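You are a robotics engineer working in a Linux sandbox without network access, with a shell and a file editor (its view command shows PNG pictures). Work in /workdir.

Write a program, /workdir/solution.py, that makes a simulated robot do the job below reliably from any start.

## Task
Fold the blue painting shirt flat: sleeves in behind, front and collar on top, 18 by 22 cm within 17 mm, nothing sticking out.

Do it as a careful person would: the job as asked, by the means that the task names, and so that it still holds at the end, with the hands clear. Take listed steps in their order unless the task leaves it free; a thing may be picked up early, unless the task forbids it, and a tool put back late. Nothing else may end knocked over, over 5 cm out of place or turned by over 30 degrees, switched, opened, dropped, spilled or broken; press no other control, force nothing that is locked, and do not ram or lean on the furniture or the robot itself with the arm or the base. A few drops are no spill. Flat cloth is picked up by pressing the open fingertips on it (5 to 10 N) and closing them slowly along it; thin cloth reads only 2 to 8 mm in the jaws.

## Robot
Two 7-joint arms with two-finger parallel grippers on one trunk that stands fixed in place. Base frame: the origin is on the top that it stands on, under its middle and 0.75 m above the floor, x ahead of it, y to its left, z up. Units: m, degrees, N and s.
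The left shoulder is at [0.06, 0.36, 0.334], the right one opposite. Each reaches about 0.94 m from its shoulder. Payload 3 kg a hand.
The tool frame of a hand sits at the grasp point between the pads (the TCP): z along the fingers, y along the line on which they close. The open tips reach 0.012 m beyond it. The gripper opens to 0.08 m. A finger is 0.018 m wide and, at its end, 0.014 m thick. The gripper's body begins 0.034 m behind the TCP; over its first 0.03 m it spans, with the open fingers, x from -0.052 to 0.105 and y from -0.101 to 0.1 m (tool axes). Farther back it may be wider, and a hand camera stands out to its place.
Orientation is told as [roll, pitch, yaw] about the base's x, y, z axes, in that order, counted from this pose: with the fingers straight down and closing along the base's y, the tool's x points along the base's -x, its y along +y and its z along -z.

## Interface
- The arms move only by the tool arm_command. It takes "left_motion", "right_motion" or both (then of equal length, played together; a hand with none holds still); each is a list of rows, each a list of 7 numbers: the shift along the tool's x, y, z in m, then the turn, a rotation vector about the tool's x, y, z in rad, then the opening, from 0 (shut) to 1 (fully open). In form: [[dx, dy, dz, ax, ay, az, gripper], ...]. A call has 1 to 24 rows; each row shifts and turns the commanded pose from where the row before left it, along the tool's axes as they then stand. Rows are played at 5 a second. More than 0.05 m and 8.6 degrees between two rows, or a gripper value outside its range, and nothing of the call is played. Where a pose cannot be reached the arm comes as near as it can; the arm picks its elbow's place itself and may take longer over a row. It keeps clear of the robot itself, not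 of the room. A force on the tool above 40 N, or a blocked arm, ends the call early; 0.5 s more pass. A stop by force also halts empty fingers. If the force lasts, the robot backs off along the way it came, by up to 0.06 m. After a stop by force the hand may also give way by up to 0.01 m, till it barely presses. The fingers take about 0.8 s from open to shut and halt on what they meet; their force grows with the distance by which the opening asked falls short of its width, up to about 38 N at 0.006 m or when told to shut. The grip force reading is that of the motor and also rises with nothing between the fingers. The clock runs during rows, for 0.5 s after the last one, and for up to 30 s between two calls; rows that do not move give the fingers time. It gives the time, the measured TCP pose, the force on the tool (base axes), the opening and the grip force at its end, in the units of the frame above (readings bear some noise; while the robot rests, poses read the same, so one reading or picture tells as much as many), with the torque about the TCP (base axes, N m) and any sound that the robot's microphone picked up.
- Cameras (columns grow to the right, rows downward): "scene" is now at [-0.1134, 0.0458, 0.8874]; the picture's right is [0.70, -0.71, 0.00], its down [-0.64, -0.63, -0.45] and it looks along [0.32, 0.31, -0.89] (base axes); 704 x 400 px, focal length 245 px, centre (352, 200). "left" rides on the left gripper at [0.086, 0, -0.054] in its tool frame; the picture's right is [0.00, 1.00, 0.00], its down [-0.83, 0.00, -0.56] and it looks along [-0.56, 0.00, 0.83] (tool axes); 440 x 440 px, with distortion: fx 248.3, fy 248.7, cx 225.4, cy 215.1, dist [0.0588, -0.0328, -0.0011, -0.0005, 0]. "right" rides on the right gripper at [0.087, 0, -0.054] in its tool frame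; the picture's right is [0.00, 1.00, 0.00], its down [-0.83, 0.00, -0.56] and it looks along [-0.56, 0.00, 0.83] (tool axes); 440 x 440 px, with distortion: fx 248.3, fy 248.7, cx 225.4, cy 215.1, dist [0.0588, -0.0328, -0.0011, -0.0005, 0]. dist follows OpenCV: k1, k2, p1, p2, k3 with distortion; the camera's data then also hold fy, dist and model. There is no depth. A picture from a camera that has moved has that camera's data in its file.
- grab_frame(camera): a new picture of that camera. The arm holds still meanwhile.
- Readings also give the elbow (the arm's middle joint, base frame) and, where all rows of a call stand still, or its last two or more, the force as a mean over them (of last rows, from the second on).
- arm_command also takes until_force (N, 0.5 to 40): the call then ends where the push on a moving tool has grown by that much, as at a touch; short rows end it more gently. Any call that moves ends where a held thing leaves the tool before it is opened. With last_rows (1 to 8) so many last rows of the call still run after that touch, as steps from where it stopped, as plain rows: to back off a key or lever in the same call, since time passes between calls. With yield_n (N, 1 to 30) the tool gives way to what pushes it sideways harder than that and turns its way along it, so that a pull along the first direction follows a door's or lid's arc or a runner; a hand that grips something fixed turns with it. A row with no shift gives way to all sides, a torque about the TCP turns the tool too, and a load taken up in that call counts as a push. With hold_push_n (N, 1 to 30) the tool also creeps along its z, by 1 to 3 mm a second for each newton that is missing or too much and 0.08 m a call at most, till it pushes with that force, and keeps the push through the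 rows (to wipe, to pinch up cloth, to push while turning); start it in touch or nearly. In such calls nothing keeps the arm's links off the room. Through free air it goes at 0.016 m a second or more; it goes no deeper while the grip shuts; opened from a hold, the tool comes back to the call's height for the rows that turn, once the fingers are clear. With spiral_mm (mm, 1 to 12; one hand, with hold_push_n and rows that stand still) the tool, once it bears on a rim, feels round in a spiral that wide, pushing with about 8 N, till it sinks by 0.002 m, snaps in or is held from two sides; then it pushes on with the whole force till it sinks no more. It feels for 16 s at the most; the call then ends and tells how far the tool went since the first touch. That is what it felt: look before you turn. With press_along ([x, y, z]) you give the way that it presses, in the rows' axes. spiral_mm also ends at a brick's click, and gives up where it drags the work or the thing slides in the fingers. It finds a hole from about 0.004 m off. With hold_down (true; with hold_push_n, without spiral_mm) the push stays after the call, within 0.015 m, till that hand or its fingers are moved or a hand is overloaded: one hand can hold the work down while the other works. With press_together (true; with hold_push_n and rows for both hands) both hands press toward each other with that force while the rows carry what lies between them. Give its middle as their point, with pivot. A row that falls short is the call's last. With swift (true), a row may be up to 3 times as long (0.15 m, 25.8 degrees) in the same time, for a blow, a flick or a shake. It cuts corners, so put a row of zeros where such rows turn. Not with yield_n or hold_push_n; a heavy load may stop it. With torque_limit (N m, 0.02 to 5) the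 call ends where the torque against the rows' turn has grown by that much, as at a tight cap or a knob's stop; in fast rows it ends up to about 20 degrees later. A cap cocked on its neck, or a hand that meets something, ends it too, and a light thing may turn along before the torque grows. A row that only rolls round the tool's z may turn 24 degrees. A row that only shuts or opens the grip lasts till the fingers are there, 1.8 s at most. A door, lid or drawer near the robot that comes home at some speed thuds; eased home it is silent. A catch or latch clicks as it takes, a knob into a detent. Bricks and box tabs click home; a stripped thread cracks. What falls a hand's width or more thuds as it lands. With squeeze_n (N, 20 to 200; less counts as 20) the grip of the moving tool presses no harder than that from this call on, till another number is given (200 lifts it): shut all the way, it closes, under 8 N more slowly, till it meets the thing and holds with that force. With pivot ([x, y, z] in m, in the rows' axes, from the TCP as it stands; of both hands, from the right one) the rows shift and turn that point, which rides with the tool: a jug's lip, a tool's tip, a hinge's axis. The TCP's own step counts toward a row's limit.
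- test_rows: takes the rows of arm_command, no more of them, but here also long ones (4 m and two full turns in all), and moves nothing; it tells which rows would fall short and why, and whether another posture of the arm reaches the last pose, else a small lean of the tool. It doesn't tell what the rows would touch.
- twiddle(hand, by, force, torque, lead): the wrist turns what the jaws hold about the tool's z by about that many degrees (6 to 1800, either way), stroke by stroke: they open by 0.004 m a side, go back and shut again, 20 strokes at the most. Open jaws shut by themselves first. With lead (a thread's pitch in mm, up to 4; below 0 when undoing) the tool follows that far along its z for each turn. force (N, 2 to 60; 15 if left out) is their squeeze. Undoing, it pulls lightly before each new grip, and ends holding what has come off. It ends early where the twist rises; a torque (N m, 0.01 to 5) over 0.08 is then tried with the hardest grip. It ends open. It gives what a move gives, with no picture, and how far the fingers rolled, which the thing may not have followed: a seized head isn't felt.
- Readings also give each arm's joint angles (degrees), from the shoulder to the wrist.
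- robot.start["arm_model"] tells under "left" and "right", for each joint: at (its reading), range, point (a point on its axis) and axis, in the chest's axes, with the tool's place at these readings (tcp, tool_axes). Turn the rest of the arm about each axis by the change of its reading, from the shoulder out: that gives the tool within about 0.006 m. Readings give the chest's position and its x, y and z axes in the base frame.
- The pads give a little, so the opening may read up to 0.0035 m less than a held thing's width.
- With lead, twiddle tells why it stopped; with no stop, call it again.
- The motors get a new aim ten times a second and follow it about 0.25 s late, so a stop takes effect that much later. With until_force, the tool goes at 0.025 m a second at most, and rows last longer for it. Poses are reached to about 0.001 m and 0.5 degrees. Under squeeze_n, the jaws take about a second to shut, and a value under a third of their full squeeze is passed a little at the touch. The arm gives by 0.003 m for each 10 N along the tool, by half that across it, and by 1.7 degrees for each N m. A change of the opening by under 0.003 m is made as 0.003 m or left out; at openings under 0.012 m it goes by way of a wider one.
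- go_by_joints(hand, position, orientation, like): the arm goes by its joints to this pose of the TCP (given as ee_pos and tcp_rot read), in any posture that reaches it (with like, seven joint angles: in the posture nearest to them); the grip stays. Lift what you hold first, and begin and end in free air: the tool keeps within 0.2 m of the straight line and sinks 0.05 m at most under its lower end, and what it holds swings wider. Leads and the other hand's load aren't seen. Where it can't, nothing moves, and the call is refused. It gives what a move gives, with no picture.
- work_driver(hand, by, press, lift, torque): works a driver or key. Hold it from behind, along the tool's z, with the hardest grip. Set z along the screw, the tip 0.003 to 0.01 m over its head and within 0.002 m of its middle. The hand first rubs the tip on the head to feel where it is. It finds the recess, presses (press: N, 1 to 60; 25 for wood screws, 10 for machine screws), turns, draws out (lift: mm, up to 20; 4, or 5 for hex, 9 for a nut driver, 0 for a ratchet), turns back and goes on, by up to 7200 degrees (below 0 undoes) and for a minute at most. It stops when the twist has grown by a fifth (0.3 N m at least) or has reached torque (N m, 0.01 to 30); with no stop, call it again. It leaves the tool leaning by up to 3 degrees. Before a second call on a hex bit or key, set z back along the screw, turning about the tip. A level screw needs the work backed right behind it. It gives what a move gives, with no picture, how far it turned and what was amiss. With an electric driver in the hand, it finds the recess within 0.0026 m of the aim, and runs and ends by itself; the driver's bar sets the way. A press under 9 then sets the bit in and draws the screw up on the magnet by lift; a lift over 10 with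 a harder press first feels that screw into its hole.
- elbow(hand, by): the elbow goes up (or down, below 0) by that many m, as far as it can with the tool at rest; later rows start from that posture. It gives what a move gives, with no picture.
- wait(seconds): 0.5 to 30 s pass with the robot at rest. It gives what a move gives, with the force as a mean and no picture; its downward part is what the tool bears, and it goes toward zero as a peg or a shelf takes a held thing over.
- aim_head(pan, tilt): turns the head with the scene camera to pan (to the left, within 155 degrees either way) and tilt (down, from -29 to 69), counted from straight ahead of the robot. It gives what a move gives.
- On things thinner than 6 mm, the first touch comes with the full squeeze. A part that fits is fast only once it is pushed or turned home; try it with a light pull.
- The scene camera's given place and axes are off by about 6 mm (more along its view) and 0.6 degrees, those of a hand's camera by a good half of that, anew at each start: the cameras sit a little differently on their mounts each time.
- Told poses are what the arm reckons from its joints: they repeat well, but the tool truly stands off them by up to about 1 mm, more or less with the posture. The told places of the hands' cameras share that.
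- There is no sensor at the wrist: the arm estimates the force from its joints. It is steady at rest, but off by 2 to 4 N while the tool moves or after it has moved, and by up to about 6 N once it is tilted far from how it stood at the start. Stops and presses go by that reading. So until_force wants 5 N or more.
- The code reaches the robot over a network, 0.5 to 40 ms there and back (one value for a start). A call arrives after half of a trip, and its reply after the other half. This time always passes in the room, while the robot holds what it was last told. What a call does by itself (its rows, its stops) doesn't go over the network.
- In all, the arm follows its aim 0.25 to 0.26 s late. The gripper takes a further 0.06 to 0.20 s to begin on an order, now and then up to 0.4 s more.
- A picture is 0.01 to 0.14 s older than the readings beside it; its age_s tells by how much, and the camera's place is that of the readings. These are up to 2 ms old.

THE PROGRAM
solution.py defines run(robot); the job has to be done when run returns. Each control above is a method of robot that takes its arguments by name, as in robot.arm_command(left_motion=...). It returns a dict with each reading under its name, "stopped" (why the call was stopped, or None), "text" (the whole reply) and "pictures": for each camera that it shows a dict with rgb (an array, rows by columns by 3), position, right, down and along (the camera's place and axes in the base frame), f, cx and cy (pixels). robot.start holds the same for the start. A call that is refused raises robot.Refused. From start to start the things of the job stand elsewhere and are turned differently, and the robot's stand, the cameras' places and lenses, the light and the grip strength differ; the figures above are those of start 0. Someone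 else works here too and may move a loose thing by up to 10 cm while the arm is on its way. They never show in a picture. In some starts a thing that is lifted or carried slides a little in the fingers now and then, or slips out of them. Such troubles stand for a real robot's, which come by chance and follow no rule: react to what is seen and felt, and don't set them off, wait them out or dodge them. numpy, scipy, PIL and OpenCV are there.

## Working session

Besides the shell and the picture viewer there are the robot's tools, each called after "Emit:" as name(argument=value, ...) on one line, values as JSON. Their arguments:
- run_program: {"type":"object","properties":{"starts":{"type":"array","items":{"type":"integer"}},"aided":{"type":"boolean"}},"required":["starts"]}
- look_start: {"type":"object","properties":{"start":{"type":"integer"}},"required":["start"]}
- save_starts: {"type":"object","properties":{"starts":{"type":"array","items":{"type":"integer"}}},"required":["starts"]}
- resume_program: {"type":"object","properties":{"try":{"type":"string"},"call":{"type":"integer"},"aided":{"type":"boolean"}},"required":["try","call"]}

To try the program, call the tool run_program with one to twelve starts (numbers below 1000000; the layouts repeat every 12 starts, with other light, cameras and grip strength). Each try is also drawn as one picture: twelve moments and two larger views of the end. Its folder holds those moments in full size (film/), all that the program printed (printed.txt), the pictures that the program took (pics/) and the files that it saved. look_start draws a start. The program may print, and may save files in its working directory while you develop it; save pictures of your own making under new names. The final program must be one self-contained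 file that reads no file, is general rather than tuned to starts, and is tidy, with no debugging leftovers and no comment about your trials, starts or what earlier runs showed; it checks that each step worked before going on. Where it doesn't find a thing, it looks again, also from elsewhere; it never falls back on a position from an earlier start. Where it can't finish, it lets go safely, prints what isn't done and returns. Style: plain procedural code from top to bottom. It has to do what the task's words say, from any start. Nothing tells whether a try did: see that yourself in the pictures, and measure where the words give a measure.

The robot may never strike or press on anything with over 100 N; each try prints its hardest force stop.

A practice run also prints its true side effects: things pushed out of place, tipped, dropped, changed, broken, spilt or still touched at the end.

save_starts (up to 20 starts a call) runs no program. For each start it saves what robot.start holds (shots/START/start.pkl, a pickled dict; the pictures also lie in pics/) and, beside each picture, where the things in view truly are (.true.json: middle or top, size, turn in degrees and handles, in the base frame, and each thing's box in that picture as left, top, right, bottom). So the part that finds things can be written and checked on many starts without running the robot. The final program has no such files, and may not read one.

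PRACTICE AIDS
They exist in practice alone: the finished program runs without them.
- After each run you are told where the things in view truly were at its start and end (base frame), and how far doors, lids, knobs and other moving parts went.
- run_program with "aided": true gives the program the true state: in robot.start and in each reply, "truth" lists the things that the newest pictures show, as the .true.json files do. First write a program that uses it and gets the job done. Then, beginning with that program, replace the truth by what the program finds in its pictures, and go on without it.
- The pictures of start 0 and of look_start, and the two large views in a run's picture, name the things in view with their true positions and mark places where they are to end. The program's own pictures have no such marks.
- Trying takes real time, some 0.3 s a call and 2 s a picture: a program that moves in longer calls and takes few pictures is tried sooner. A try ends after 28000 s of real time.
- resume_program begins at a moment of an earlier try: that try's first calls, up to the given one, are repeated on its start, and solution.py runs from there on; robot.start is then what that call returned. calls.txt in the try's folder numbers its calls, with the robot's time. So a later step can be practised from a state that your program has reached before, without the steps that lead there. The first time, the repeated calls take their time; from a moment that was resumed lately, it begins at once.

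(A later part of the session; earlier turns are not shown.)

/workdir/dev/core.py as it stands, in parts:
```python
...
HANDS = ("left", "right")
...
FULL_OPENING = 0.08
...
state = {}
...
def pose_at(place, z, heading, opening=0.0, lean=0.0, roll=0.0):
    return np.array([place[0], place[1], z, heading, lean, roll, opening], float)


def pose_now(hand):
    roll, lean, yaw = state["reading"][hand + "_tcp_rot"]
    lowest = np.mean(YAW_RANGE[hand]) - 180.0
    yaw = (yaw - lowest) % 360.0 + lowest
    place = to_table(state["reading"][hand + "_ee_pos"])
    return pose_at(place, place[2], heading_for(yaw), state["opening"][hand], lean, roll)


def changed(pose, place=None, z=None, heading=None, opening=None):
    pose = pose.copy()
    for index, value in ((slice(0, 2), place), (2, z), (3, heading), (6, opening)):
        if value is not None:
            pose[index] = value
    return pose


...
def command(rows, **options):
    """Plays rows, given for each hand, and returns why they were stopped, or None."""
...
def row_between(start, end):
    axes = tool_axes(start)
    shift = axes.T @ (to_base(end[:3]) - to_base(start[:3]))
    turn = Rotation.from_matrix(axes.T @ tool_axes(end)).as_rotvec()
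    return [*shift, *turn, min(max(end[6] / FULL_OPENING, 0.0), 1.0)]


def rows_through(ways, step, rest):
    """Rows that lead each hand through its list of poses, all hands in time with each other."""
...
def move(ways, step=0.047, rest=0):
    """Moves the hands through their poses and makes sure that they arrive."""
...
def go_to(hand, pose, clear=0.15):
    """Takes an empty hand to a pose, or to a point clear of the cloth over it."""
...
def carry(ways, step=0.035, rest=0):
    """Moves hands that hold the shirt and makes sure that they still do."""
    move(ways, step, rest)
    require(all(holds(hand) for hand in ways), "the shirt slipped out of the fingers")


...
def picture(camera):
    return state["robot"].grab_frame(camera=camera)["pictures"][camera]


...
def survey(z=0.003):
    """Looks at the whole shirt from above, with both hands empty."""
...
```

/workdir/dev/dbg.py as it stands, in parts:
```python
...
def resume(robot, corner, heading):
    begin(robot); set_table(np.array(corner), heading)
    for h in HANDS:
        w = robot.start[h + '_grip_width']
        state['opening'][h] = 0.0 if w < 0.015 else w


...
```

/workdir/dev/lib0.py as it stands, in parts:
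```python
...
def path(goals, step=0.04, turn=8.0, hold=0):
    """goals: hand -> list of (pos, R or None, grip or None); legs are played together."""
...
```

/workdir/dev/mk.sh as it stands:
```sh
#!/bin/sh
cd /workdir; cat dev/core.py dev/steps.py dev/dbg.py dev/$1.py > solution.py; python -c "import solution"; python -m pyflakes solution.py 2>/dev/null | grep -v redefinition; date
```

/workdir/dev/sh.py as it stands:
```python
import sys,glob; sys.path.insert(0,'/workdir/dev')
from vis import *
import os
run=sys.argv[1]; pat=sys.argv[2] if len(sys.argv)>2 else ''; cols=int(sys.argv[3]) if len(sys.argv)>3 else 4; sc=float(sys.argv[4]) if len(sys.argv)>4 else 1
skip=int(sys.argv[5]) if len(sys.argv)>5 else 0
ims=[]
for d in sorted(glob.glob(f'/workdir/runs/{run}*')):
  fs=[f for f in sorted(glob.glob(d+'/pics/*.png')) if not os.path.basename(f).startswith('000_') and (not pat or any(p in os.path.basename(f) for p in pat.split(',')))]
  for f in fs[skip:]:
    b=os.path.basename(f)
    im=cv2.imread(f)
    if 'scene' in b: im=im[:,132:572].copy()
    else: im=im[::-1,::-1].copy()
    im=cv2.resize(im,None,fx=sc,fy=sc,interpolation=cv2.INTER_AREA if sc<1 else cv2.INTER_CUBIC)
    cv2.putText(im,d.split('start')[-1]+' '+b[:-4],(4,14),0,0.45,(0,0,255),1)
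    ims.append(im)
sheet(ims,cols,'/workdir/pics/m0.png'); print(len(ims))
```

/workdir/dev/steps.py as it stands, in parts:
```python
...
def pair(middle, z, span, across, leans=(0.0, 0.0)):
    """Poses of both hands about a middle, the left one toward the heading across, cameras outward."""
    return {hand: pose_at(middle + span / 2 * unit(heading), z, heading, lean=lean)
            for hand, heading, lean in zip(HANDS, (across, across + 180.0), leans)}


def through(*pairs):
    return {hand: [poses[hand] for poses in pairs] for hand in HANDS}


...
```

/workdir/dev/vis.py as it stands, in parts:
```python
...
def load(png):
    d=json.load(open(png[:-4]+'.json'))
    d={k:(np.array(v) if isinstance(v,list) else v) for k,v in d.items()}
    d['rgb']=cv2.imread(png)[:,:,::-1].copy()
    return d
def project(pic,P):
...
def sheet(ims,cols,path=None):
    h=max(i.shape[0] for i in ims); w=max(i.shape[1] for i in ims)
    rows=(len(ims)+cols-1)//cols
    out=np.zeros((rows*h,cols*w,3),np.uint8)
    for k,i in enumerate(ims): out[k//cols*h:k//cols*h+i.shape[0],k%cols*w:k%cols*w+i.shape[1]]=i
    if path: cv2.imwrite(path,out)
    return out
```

View /workdir/pics/m0.png

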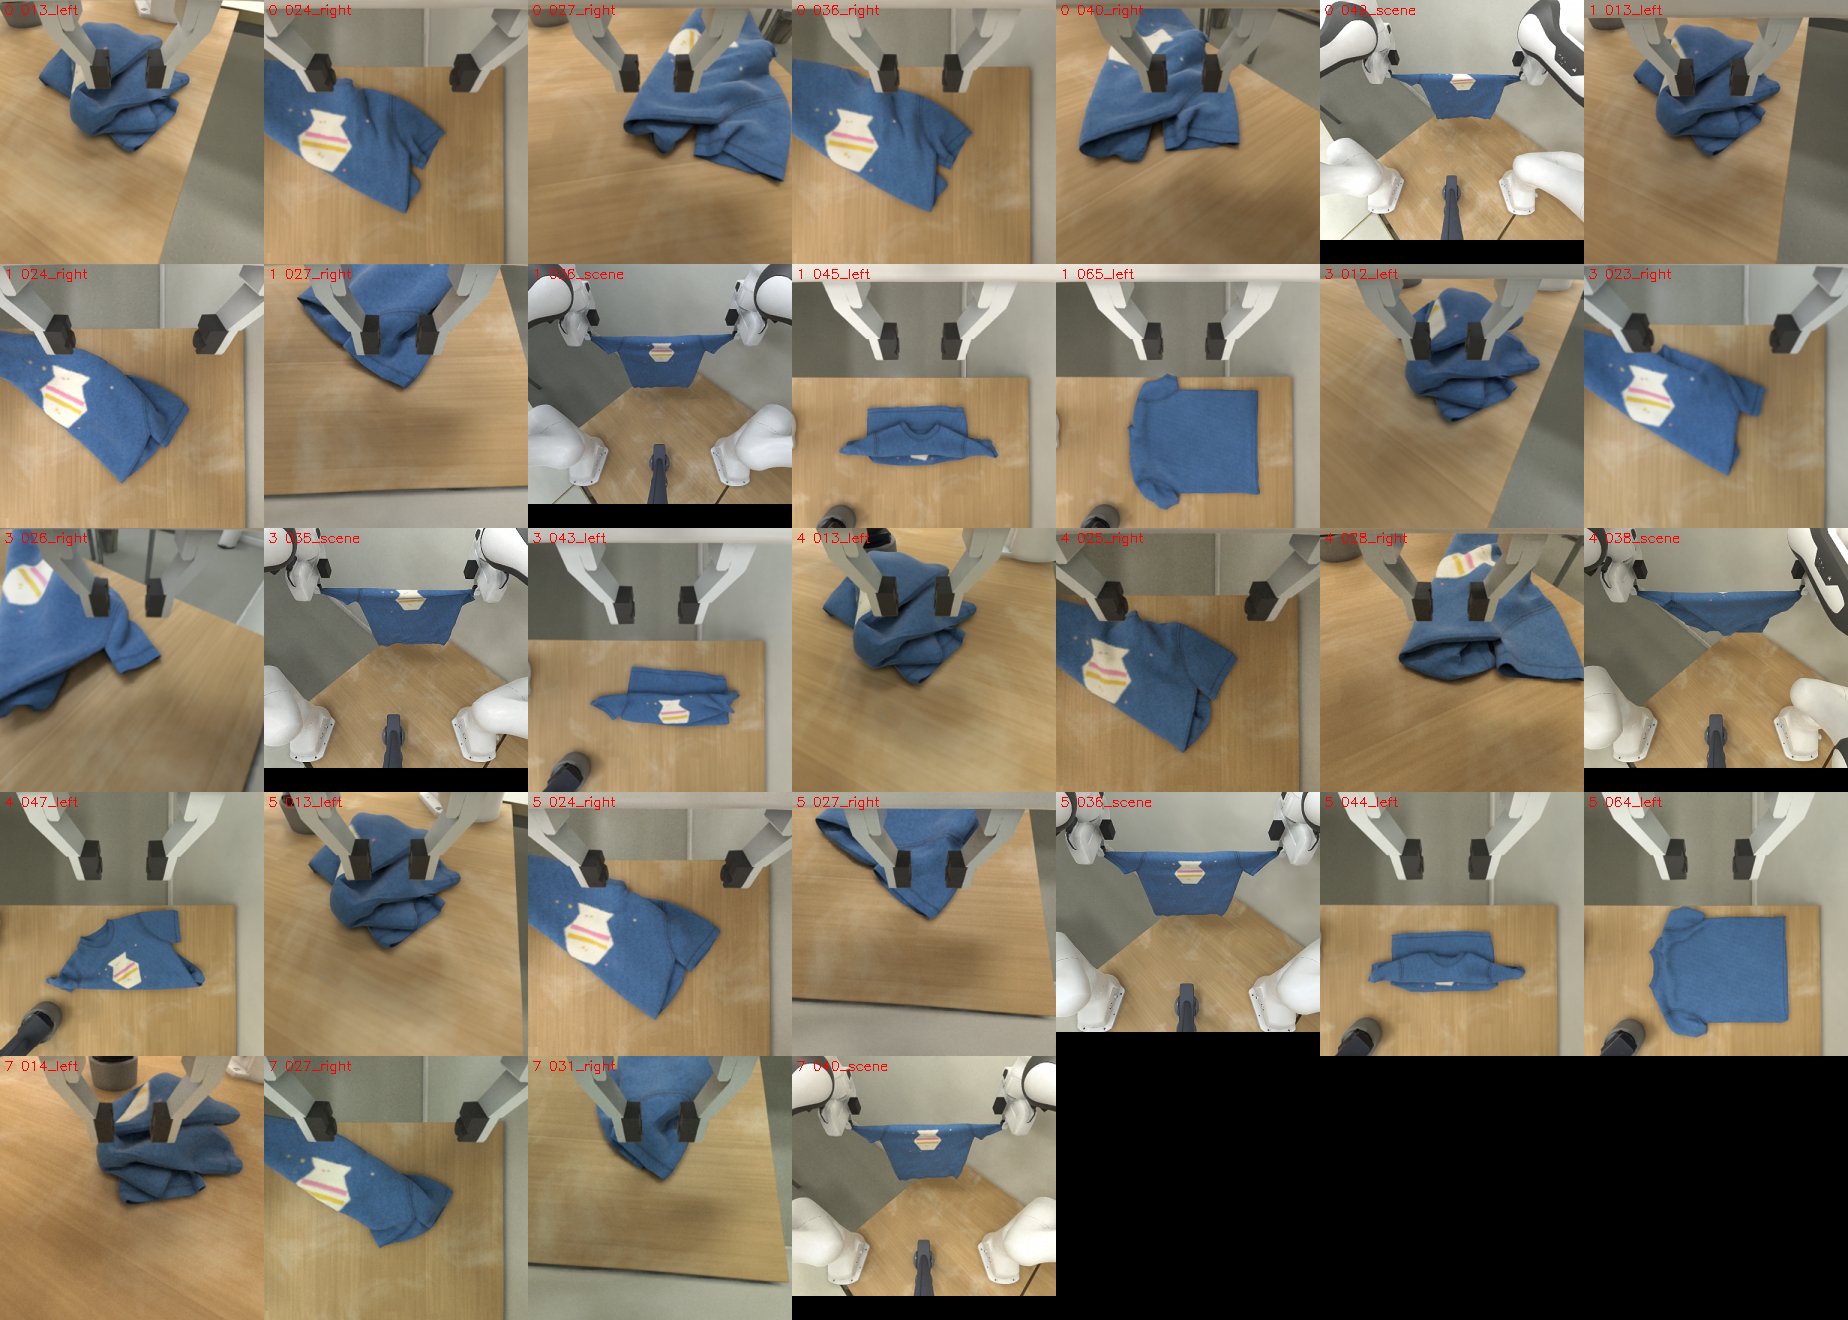

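```bash
cd /workdir; cat > dev/tv.py <<'EOF'
"""tv.py res z out  run:pic ... -> rectified table views"""
import sys,glob,re; sys.path.insert(0,'/workdir/dev')
from vis import *
def table_of(d):
    l=[x for x in open(d+'/printed.txt') if x.startswith('TABLE')][-1]
    v=[float(x) for x in re.findall(r'-?\d+\.\d+(?:e-?\d+)?',l)]
    return np.array(v[:2]),v[2]
def tview(d,png,u0=0.0,u1=0.66,v0=-0.08,v1=0.48,res=0.001,z=0.003):
    c,h=table_of(d); h=np.radians(h); U=np.array([np.cos(h),np.sin(h)]); V=np.array([-np.sin(h),np.cos(h)])
    vs=np.arange(v0,v1,res); us=np.arange(u1,u0,-res)
    VV,UU=np.meshgrid(vs,us,indexing='ij')
    P=c+UU[...,None]*U+VV[...,None]*V
    pic=load(png); uv=project(pic,np.dstack([P,np.full(UU.shape,z)])).astype(np.float32)
    im=cv2.remap(pic['rgb'],uv[...,0],uv[...,1],cv2.INTER_CUBIC)[:,:,::-1].copy()
    for u in np.arange(0,0.7,0.1):
        for v in np.arange(0,0.5,0.1):
            cv2.drawMarker(im,(int(round((u1-u)/res)),int(round((v-v0)/res))),(0,0,255),cv2.MARKER_CROSS,6,1)
    cv2.putText(im,d.split('/')[-1]+' '+png.split('/')[-1][:-4],(4,14),0,0.45,(0,0,255),1)
    return im
if __name__=='__main__':
    run=sys.argv[1]; pat=sys.argv[2]; sel=eval('lambda f: f['+sys.argv[3]+']'); cols=int(sys.argv[4]); res=float(sys.argv[5])
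    box=[float(x) for x in sys.argv[6].split(',')] if len(sys.argv)>6 else [0,0.66,-0.08,0.48]
    ims=[]
    for r in run.split(','):
      for d in sorted(glob.glob(f'/workdir/runs/{r}*')):
        fs=[f for f in sorted(glob.glob(d+'/pics/*.png')) if any(p in f.split('/')[-1] for p in pat.split(',')) and not f.split('/')[-1].startswith('000_')]
        for f in sel(fs): ims.append(tview(d,f,*box,res=res))
    sheet(ims,cols,'/workdir/pics/m1.png'); print(len(ims))
EOF
python dev/tv.py 015_start1,015_start5 left -1: 2 0.0008; grep -h hold_push runs/015*/printed.txt | cut -c1-150; tail -3 runs/015_start0/calls.txt
```

```text
2
 22.8/ 37 n=5 hold_push_n | l 0.397 0.065 0.014 -152 F[-3  1 15] w1.9 g38 J3=-6 
 46.2/165 n=5 hold_push_n | r 0.175 0.236 0.018 170 F[-2  0  7] w0.0 g25 J3=1 
 59.6/236 n=5 hold_push_n | r 0.160 0.191 0.014 146 F[0 0 7] w2.6 g38 J3=13 
 22.7/ 34 n=5 hold_push_n | l 0.350 0.082 0.015 -158 F[2 1 5] w2.1 g44 J3=1 
 45.2/147 n=5 hold_push_n | r 0.117 0.151 0.017 178 F[-1  0  7] w1.8 g43 J3=-22 
 77.1/251 n=5 hold_push_n | l 0.491 0.109 0.015 1 F[ 0  3 10] w2.1 g43 J3=6 | r 0.222 0.105 0.015 181 F[ 1 -1  7] w2.7 g43 J3=1 
 21.4/ 32 n=5 hold_push_n | l 0.330 0.069 0.015 -147 F[0 0 7] w2.2 g38 J3=6 
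 44.1/150 n=5 hold_push_n | r 0.146 0.159 0.016 129 F[1 0 8] w3.1 g38 J3=2 
 75.2/267 n=5 hold_push_n | l 0.401 0.095 0.015 -5 F[2 1 7] w0.0 g22 J3=-2 | r 0.145 0.117 0.016 175 F[ 1 -1  7] w1.9 g38 J3=12 
 21.5/ 36 n=5 hold_push_n | l 0.382 0.169 0.015 -158 F[1 0 6] w2.1 g28 J3=-2 
 49.9/181 n=5 hold_push_n | r 0.185 0.257 0.015 156 F[0 0 7] w5.7 g4 J3=4 
 22.1/ 33 n=5 hold_push_n | l 0.388 0.135 0.014 -157 F[0 1 7] w2.1 g38 J3=-4 
 44.4/152 n=5 hold_push_n | r 0.107 0.138 0.016 184 F[-2  0  7] w2.1 g38 J3=-23 
 75.3/257 n=5 hold_push_n | l 0.504 0.105 0.015 2 F[0 0 7] w2.4 g38 J3=8 | r 0.225 0.096 0.016 182 F[-1  0  7] w2.4 g38 J3=14 
 22.4/ 37 n=5 hold_push_n | l 0.351 0.178 0.019 -151 F[-2 -1  7] w1.8 g30 J3=6 
 46.4/156 n=5 hold_push_n | r 0.120 0.139 0.018 185 F[ 1 -1  7] w1.8 g30 J3=-29 
41 73.6 s arm_command
42 75.3 s arm_command
43 77.1 s go_by_joints
```

View /workdir/pics/m1.png

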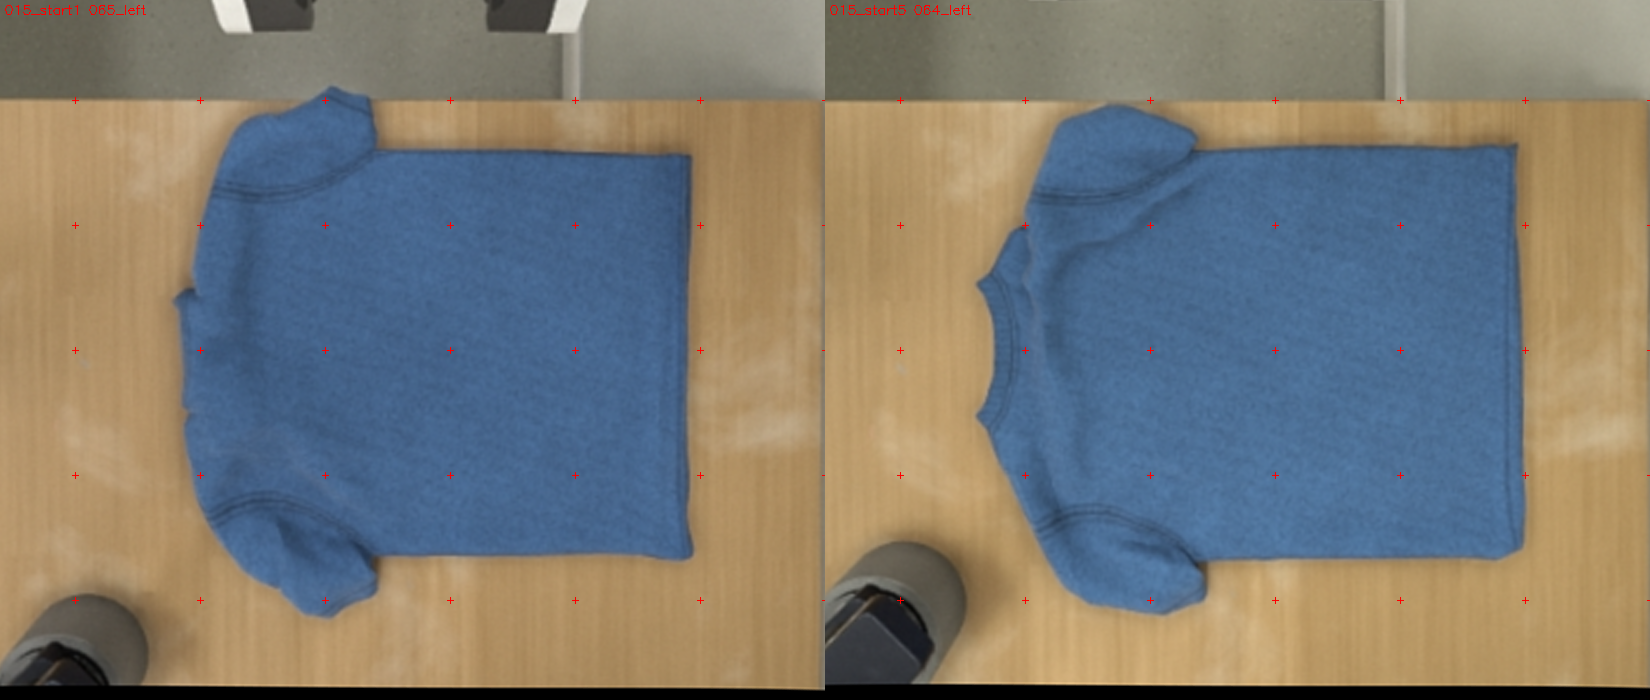

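```bash
cd /workdir; grep TABLE runs/015_start5/printed.txt | tail -1; grep TABLE runs/015_start1/printed.txt | tail -1; tail -16 runs/015_start5/calls.txt; cat > dev/e2.py <<'EOF'
def run(robot):
    resume(robot, *TB)
    rng = np.random.default_rng(1)
    first = True
    for rep in range(2):
      for opening, n in ((0.024, 2), (0.04, 3), (0.032, 2), (0.024, 5), (0.04, 8), (0.032, 6)):
        poses = {"left": pose_at((rng.uniform(0.39, 0.43), rng.uniform(0.10, 0.26)), 0.014, 0, opening), "right": pose_at((rng.uniform(0.15, 0.2), rng.uniform(0.09, 0.26)), 0.014, 180, opening)}
        if first:
            for h in HANDS: go_to(h, poses[h])
            first = False
        move({hand: [changed(pose, z=0.05), changed(pose, z=0.022)] for hand, pose in poses.items()})
        command(rows_through({hand: [changed(pose, z=0.011)] for hand, pose in poses.items()}, 0.005, 0), until_force=6)
        ws = [opening] * 2 + list(np.linspace(opening, 0.0125, n)[1:]) + [0, 0]
        command({hand: [[0, 0, 0, 0, 0, 0, w / FULL_OPENING] for w in ws] for hand in poses}, hold_push_n=7)
        a = [state['reading'][h + '_grip_width'] for h in HANDS]
        move({h: [changed(pose_now(h), z=0.035)] for h in HANDS})
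        print('RESULT', opening, n, a, [state['reading'][h + '_grip_width'] for h in HANDS], [state['reading'][h + '_grip_force'] for h in HANDS])
        move({h: [changed(pose_now(h), opening=0.04)] * 3 for h in HANDS})
    survey()
EOF
python - <<'EOF'
import re
l=[x for x in open('/workdir/runs/015_start5/printed.txt') if x.startswith('TABLE')][-1]
v=re.findall(r'-?\d+\.\d+',l)
open('/workdir/dev/e2.py','a').write('TB=([%s,%s],%s)\n'%tuple(v))
EOF
dev/mk.sh e2
```

```text
TABLE [0.7033260606746228, -0.13732603051725134] 135.0000144890195
TABLE [0.7357040299653581, -0.10370408931377127] 134.99999517032686
34 64.0 s go_by_joints
35 64.1 s grab_frame
36 66.8 s go_by_joints
37 69.6 s go_by_joints
38 71.6 s arm_command
39 73.2 s arm_command
40 75.3 s arm_command
41 81.6 s arm_command
42 83.0 s arm_command
43 88.0 s arm_command
44 89.9 s arm_command
45 90.8 s arm_command
46 93.9 s go_by_joints
47 94.8 s arm_command
48 99.2 s go_by_joints
49 99.2 s grab_frame
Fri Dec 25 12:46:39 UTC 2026
```

Emit:
resume_program(try="015_start5", call=49, aided=true)

```text
start 5: the program ran to its end; ended at 255 s after 67 calls; force stops 0; side effects: none; picture: runs/016_start5/film.png
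truly, at the start (base frame, m): blue painting shirt middle [0.22, 0.077, 0.022], its own corners (two of the hem, then the upper outer ends) [[0.237, 0.13, 0.003], [0.221, 0.07, 0.002], [0.152, 0.095, 0.001], [0.334, 0.032, 0.002]], the middle of its top edge [0.215, 0.02, 0.002], 22% lying open
truly, at the end (base frame, m): blue painting shirt middle [0.334, -0.042, 0.008], its own corners (two of the hem, then the upper outer ends) [[0.576, -0.094, 0.003], [0.399, -0.273, 0.01], [0.177, -0.085, 0.003], [0.391, 0.114, 0.001]], the middle of its top edge [0.184, 0.071, 0.002], 68% lying open
ght hand): the force on the tool changed by as much as was asked; the commanded 
220.4/682 n=8 hold_push_n | l 0.391 0.184 0.015 -0 F[-1  1  6] w3.5 g5 J3=1 | r 0.173 0.101 0.016 180 F[0 0 7] w3.8 g10 J3=5 
221.1/685 n=1  | l 0.391 0.184 0.033 -0 F[1 0 2] w3.2 g6 J3=1 | r 0.173 0.102 0.032 180 F[0 0 0] w3.8 g10 J3=6 
RESULT 0.024 5 [0.0035, 0.0038] [0.0032, 0.0038] [5.6, 9.5]
222.6/690 n=3  | l 0.391 0.184 0.033 -0 F[1 0 2] w40.3 g0 J3=1 | r 0.173 0.101 0.032 180 F[0 0 1] w39.9 g0 J3=6 
223.8/694 n=3  | l 0.416 0.237 0.022 0 F[0 1 1] w40.3 g0 J3=2 | r 0.179 0.134 0.022 180 F[ 0 -1  1] w39.9 g0 J3=5 
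225.1/698 n=3 until_force | l 0.416 0.237 0.015 -0 F[0 2 3] w40.3 g0 J3=2 | r 0.180 0.134 0.016 180 F[-1  0  4] w39.9 g0 J3=5 stopped in row 3 (right hand): the force on the tool changed by as much as was asked; the commanded 
233.2/729 n=11 hold_push_n | l 0.416 0.236 0.015 0 F[0 1 7] w5.3 g38 J3=1 | r 0.180 0.134 0.016 180 F[1 1 6] w4.9 g9 J3=6 
233.9/733 n=1  | l 0.416 0.236 0.032 -0 F[-1  1  0] w5.3 g38 J3=2 | r 0.180 0.134 0.032 180 F[0 1 0] w4.2 g6 J3=7 
RESULT 0.04 8 [0.0053, 0.0049] [0.0053, 0.0042] [38.4, 5.7]
235.5/738 n=3  | l 0.416 0.236 0.032 -0 F[-1  1  1] w40.3 g0 J3=2 | r 0.180 0.134 0.032 180 F[0 1 0] w40.3 g0 J3=7 
236.7/742 n=3  | l 0.423 0.182 0.022 -0 F[0 0 1] w32.2 g0 J3=2 | r 0.176 0.218 0.022 180 F[0 0 1] w32.2 g0 J3=4 
238.0/746 n=3 until_force | l 0.423 0.182 0.016 -0 F[0 1 4] w32.2 g0 J3=2 | r 0.176 0.217 0.016 180 F[0 1 3] w32.2 g0 J3=3 stopped in row 3 (left hand): the force on the tool changed by as much as was asked; the commanded p
246.2/780 n=9 hold_push_n | l 0.423 0.183 0.016 0 F[ 0 -1  6] w3.5 g12 J3=1 | r 0.175 0.218 0.015 180 F[-1  0  8] w3.5 g10 J3=4 
246.9/784 n=1  | l 0.424 0.182 0.033 -0 F[0 0 1] w3.5 g12 J3=2 | r 0.175 0.218 0.033 180 F[0 1 0] w3.5 g10 J3=6 
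RESULT 0.032 6 [0.0035, 0.0035] [0.0035, 0.0035] [11.7, 9.6]
248.4/789 n=3  | l 0.424 0.182 0.033 -0 F[0 1 1] w40.3 g0 J3=2 | r 0.175 0.218 0.033 180 F[0 1 0] w39.5 g0 J3=6 
249.5/792 n=3  | r 0.176 0.219 0.150 180 F[0 1 0] w39.5 g0 J3=15 
252.0/800 swing right [0.156, 0.415, 0.45, 90.0, -0.3, 0.0, 0.04] [9.8, -58.9, -0.3, 147.9, -0.1, 90.8, -35.4]  
253.1/803 n=3  | l 0.424 0.182 0.150 -0 F[1 0 2] w40.3 g0 J3=6 
255.0/805 swing left [0.341, 0.028, 0.387, 90.0, 34.1, -0.1, 0.04] [51.0, -9.9, -25.9, 122.4, 28.2, 80.0, 62.6]  
      truth left [[0.121, 0.059, 0.003], [0.119, 0.311, 0.01], [0.409, 0.335, 0.003], [0.399, 0.043, 0.001], [0.515, 0.22, 0.002]] 0.68 0.032
```

```bash
cd /workdir; grep -h "RESULT\|hold_push" runs/016*/printed.txt | cut -c1-150
```

```text
113.0/279 n=5 hold_push_n | l 0.410 0.252 0.014 -0 F[0 1 7] w3.8 g11 J3=-0 | r 0.156 0.251 0.015 180 F[1 0 5] w1.0 g1 J3=-1 
RESULT 0.024 2 [0.0038, 0.001] [0.0038, 0.0007] [11.0, 0.0]
125.6/320 n=6 hold_push_n | l 0.402 0.168 0.015 -0 F[3 0 7] w3.8 g8 J3=0 | r 0.191 0.159 0.015 180 F[0 0 7] w4.6 g10 J3=-2 
RESULT 0.04 3 [0.0038, 0.0046] [0.0038, 0.0046] [7.4, 10.0]
137.3/363 n=5 hold_push_n | l 0.411 0.104 0.015 0 F[-1  0  7] w4.2 g7 J3=0 | r 0.188 0.180 0.016 180 F[1 1 7] w0.7 g2 J3=-1 
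RESULT 0.032 2 [0.0042, 0.0007] [0.0042, 0.0003] [5.9, 0.0]
145.3/390 n=8 hold_push_n | l 0.403 0.226 0.015 -0 F[0 0 7] w3.2 g38 J3=0 | r 0.165 0.166 0.015 180 F[ 0 -1  8] w3.5 g38 J3=-0 
RESULT 0.024 5 [0.0032, 0.0035] [0.0032, 0.0035] [38.2, 37.7]
159.2/445 n=11 hold_push_n | l 0.395 0.165 0.014 0 F[ 0 -1  7] w3.8 g10 J3=0 | r 0.160 0.134 0.016 180 F[-2 -1  7] w4.6 g13 J3=0 
RESULT 0.04 8 [0.0038, 0.0046] [0.0038, 0.0042] [10.4, 13.3]
171.5/495 n=9 hold_push_n | l 0.419 0.145 0.015 -0 F[0 0 7] w4.2 g10 J3=2 | r 0.174 0.256 0.015 180 F[1 0 7] w2.8 g4 J3=0 
RESULT 0.032 6 [0.0042, 0.0028] [0.0042, 0.0028] [9.6, 3.9]
183.3/541 n=5 hold_push_n | l 0.428 0.216 0.015 -0 F[2 0 7] w3.8 g9 J3=1 | r 0.177 0.136 0.015 180 F[-1  3  7] w4.2 g10 J3=2 
RESULT 0.024 2 [0.0038, 0.0042] [0.0038, 0.0042] [9.5, 9.1]
195.5/594 n=6 hold_push_n | l 0.396 0.255 0.014 0 F[2 0 7] w4.2 g8 J3=1 | r 0.176 0.109 0.016 180 F[-2  1  7] w3.8 g11 J3=3 
RESULT 0.04 3 [0.0042, 0.0038] [0.0042, 0.0038] [7.3, 10.7]
207.7/640 n=5 hold_push_n | l 0.414 0.225 0.016 -0 F[0 0 7] w4.2 g13 J3=2 | r 0.181 0.245 0.015 180 F[1 0 7] w4.6 g9 J3=1 
RESULT 0.032 2 [0.0042, 0.0046] [0.0042, 0.0046] [13.0, 8.3]
220.4/682 n=8 hold_push_n | l 0.391 0.184 0.015 -0 F[-1  1  6] w3.5 g5 J3=1 | r 0.173 0.101 0.016 180 F[0 0 7] w3.8 g10 J3=5 
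RESULT 0.024 5 [0.0035, 0.0038] [0.0032, 0.0038] [5.6, 9.5]
233.2/729 n=11 hold_push_n | l 0.416 0.236 0.015 0 F[0 1 7] w5.3 g38 J3=1 | r 0.180 0.134 0.016 180 F[1 1 6] w4.9 g9 J3=6 
RESULT 0.04 8 [0.0053, 0.0049] [0.0053, 0.0042] [38.4, 5.7]
246.2/780 n=9 hold_push_n | l 0.423 0.183 0.016 0 F[ 0 -1  6] w3.5 g12 J3=1 | r 0.175 0.218 0.015 180 F[-1  0  8] w3.5 g10 J3=4 
RESULT 0.032 6 [0.0035, 0.0035] [0.0035, 0.0035] [11.7, 9.6]
```

```bash
cd /workdir; cat > dev/e2.py <<'EOF'
def run(robot):
    resume(robot, *TB)
    span = 0.288
    def P(u, z, lean=15): return pair((u, 0.19), z, span, -90, (0, lean))
    def rows_of(pts):
        poses = {h: [pose_now(h)] + [P(*p)[h] for p in pts] for h in HANDS}
        return {h: [row_between(a, b) for a, b in zip(w, w[1:])] for h, w in poses.items()}
    def tail(u, z, n):
        return [(u + (0.115 - u) * k / n, z + (0.035 - z) * k / n, 15 + 10 * min(1, 2 * k / n)) for k in range(1, n + 1)]
    variants = [
      (0.36, [(0.407, 0.47), (0.454, 0.47), (0.5, 0.46), (0.5, 0.42), (0.49, 0.38)] + tail(0.49, 0.38, 14), {}),
      (0.36, [(0.407, 0.47), (0.454, 0.47), (0.5, 0.46), (0.5, 0.43), (0.47, 0.395)] + tail(0.47, 0.395, 12), {}),
      (0.26, [(0.33, 0.47), (0.42, 0.47), (0.5, 0.46), (0.5, 0.41), (0.48, 0.37)] + tail(0.48, 0.37, 12), dict(swift=True)),
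      (0.26, [(0.38, 0.47), (0.5, 0.46), (0.5, 0.40), (0.48, 0.35)] + tail(0.48, 0.35, 12), dict(swift=True)),
    ]
    for u0, pts, opt in variants:
        carry(through(P(u0, 0.47)), step=0.04, rest=4)
        command(rows_of(pts), **opt)
        picture("scene")
        carry(through(P(0.3, 0.3, 25)), step=0.045)
EOF
python - <<'EOF'
import re
l=[x for x in open('/workdir/runs/015_start5/printed.txt') if x.startswith('TABLE')][-1]
v=re.findall(r'-?\d+\.\d+',l)
open('/workdir/dev/e2.py','a').write('TB=([%s,%s],%s)\n'%tuple(v))
EOF
dev/mk.sh e2
```

```text
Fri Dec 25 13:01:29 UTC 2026
```

Emit:
resume_program(try="015_start5", call=42, aided=true)

```text
start 5: the program ran to its end; ended at 120 s after 16 calls; force stops 0; side effects: smock is still touched; picture: runs/017_start5/film.png
truly, at the start (base frame, m): blue painting shirt middle [0.22, 0.077, 0.022], its own corners (two of the hem, then the upper outer ends) [[0.237, 0.13, 0.003], [0.221, 0.07, 0.002], [0.152, 0.095, 0.001], [0.334, 0.032, 0.002]], the middle of its top edge [0.215, 0.02, 0.002], 22% lying open
truly, at the end (base frame, m): blue painting shirt middle [0.307, -0.021, 0.098], its own corners (two of the hem, then the upper outer ends) [[0.472, 0.053, 0.289], [0.248, -0.176, 0.286], [0.115, -0.14, 0.007], [0.419, 0.164, -0.009]], the middle of its top edge [0.215, 0.074, 0.006], 53% lying open
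TABLE [0.7033260606746228, -0.13732603051725134] 135.0000144890195
 84.9/210 n=7  | l 0.360 0.046 0.469 -90 F[-1  0  0] w2.1 g38 J3=0 | r 0.360 0.333 0.470 90 F[1 1 0] w2.1 g38 J3=35 
 89.2/226 n=19  | l 0.114 0.047 0.036 -90 F[0 0 2] w2.4 g38 J3=1 | r 0.115 0.336 0.035 90 F[0 1 1] w2.1 g38 J3=125 
      truth scene [[0.114, 0.031, 0.024], [0.109, 0.354, 0.022], [0.427, 0.441, 0.01], [0.406, 0.045, 0.001], [0.519, 0.201, 0.002]] 0.93 0.039
 91.5/234 n=8  | l 0.301 0.046 0.300 -90 F[1 1 0] w2.4 g38 J3=2 | r 0.300 0.333 0.300 90 F[1 1 0] w2.1 g38 J3=51 
 93.8/241 n=9  | l 0.359 0.047 0.470 -90 F[1 0 0] w2.4 g38 J3=1 | r 0.360 0.334 0.470 90 F[0 0 1] w2.1 g38 J3=38 
 98.4/255 n=17  | l 0.116 0.046 0.034 -90 F[1 0 2] w2.4 g38 J3=11 | r 0.115 0.333 0.034 90 F[ 1 -1  0] w2.4 g38 J3=118 
      truth scene [[0.116, 0.03, 0.022], [0.111, 0.351, 0.019], [0.437, 0.43, 0.007], [0.412, 0.055, 0.001], [0.518, 0.198, 0.002]] 0.94 0.037
100.7/263 n=8  | l 0.300 0.046 0.300 -90 F[1 0 1] w2.4 g39 J3=18 | r 0.301 0.333 0.300 90 F[1 0 0] w2.4 g38 J3=57 
103.0/269 n=9  | l 0.260 0.046 0.470 -90 F[0 0 0] w2.4 g38 J3=18 | r 0.260 0.334 0.470 90 F[0 1 0] w2.4 g38 J3=37 
109.0/284 n=17 swift | l 0.117 0.046 0.035 -90 F[0 0 2] w2.4 g38 J3=33 | r 0.114 0.334 0.035 90 F[0 1 0] w2.4 g38 J3=14 
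      truth scene [[0.117, 0.03, 0.023], [0.109, 0.351, 0.019], [0.413, 0.424, 0.009], [0.411, 0.054, 0.001], [0.514, 0.204, 0.002]] 0.93 0.038
111.3/292 n=8  | l 0.300 0.047 0.299 -90 F[-1 -1  1] w2.4 g38 J3=56 | r 0.299 0.334 0.300 90 F[0 1 1] w2.4 g38 J3=27 
113.6/298 n=9  | l 0.260 0.045 0.471 -90 F[0 0 1] w2.4 g38 J3=54 | r 0.259 0.334 0.470 90 F[1 0 0] w2.4 g38 J3=16 
117.6/310 n=16 swift | l 0.115 0.046 0.036 -90 F[0 1 1] w2.4 g38 J3=34 | r 0.114 0.332 0.035 90 F[0 2 1] w2.4 g38 J3=29 
      truth scene [[0.115, 0.03, 0.024], [0.107, 0.349, 0.02], [0.408, 0.412, 0.014], [0.416, -0.011, -0.005], [0.498, 0.198, 0.003]] 0.9 0.038
119.8/317 n=8  | l 0.299 0.046 0.300 -90 F[0 0 2] w2.4 g38 J3=59 | r 0.300 0.333 0.301 90 F[1 1 0] w2.4 g37 J3=38
```

```bash
cd /workdir; cat runs/017*/printed.txt | cut -c1-170; python dev/sh.py 017 scene 4 1.0
```

```text
TABLE [0.7033260606746228, -0.13732603051725134] 135.0000144890195
 84.9/210 n=7  | l 0.360 0.046 0.469 -90 F[-1  0  0] w2.1 g38 J3=0 | r 0.360 0.333 0.470 90 F[1 1 0] w2.1 g38 J3=35 
 89.2/226 n=19  | l 0.114 0.047 0.036 -90 F[0 0 2] w2.4 g38 J3=1 | r 0.115 0.336 0.035 90 F[0 1 1] w2.1 g38 J3=125 
      truth scene [[0.114, 0.031, 0.024], [0.109, 0.354, 0.022], [0.427, 0.441, 0.01], [0.406, 0.045, 0.001], [0.519, 0.201, 0.002]] 0.93 0.039
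 91.5/234 n=8  | l 0.301 0.046 0.300 -90 F[1 1 0] w2.4 g38 J3=2 | r 0.300 0.333 0.300 90 F[1 1 0] w2.1 g38 J3=51 
 93.8/241 n=9  | l 0.359 0.047 0.470 -90 F[1 0 0] w2.4 g38 J3=1 | r 0.360 0.334 0.470 90 F[0 0 1] w2.1 g38 J3=38 
 98.4/255 n=17  | l 0.116 0.046 0.034 -90 F[1 0 2] w2.4 g38 J3=11 | r 0.115 0.333 0.034 90 F[ 1 -1  0] w2.4 g38 J3=118 
      truth scene [[0.116, 0.03, 0.022], [0.111, 0.351, 0.019], [0.437, 0.43, 0.007], [0.412, 0.055, 0.001], [0.518, 0.198, 0.002]] 0.94 0.037
100.7/263 n=8  | l 0.300 0.046 0.300 -90 F[1 0 1] w2.4 g39 J3=18 | r 0.301 0.333 0.300 90 F[1 0 0] w2.4 g38 J3=57 
103.0/269 n=9  | l 0.260 0.046 0.470 -90 F[0 0 0] w2.4 g38 J3=18 | r 0.260 0.334 0.470 90 F[0 1 0] w2.4 g38 J3=37 
109.0/284 n=17 swift | l 0.117 0.046 0.035 -90 F[0 0 2] w2.4 g38 J3=33 | r 0.114 0.334 0.035 90 F[0 1 0] w2.4 g38 J3=14 
      truth scene [[0.117, 0.03, 0.023], [0.109, 0.351, 0.019], [0.413, 0.424, 0.009], [0.411, 0.054, 0.001], [0.514, 0.204, 0.002]] 0.93 0.038
111.3/292 n=8  | l 0.300 0.047 0.299 -90 F[-1 -1  1] w2.4 g38 J3=56 | r 0.299 0.334 0.300 90 F[0 1 1] w2.4 g38 J3=27 
113.6/298 n=9  | l 0.260 0.045 0.471 -90 F[0 0 1] w2.4 g38 J3=54 | r 0.259 0.334 0.470 90 F[1 0 0] w2.4 g38 J3=16 
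117.6/310 n=16 swift | l 0.115 0.046 0.036 -90 F[0 1 1] w2.4 g38 J3=34 | r 0.114 0.332 0.035 90 F[0 2 1] w2.4 g38 J3=29 
      truth scene [[0.115, 0.03, 0.024], [0.107, 0.349, 0.02], [0.408, 0.412, 0.014], [0.416, -0.011, -0.005], [0.498, 0.198, 0.003]] 0.9 0.038
119.8/317 n=8  | l 0.299 0.046 0.300 -90 F[0 0 2] w2.4 g38 J3=59 | r 0.300 0.333 0.301 90 F[1 1 0] w2.4 g37 J3=38 
4
```

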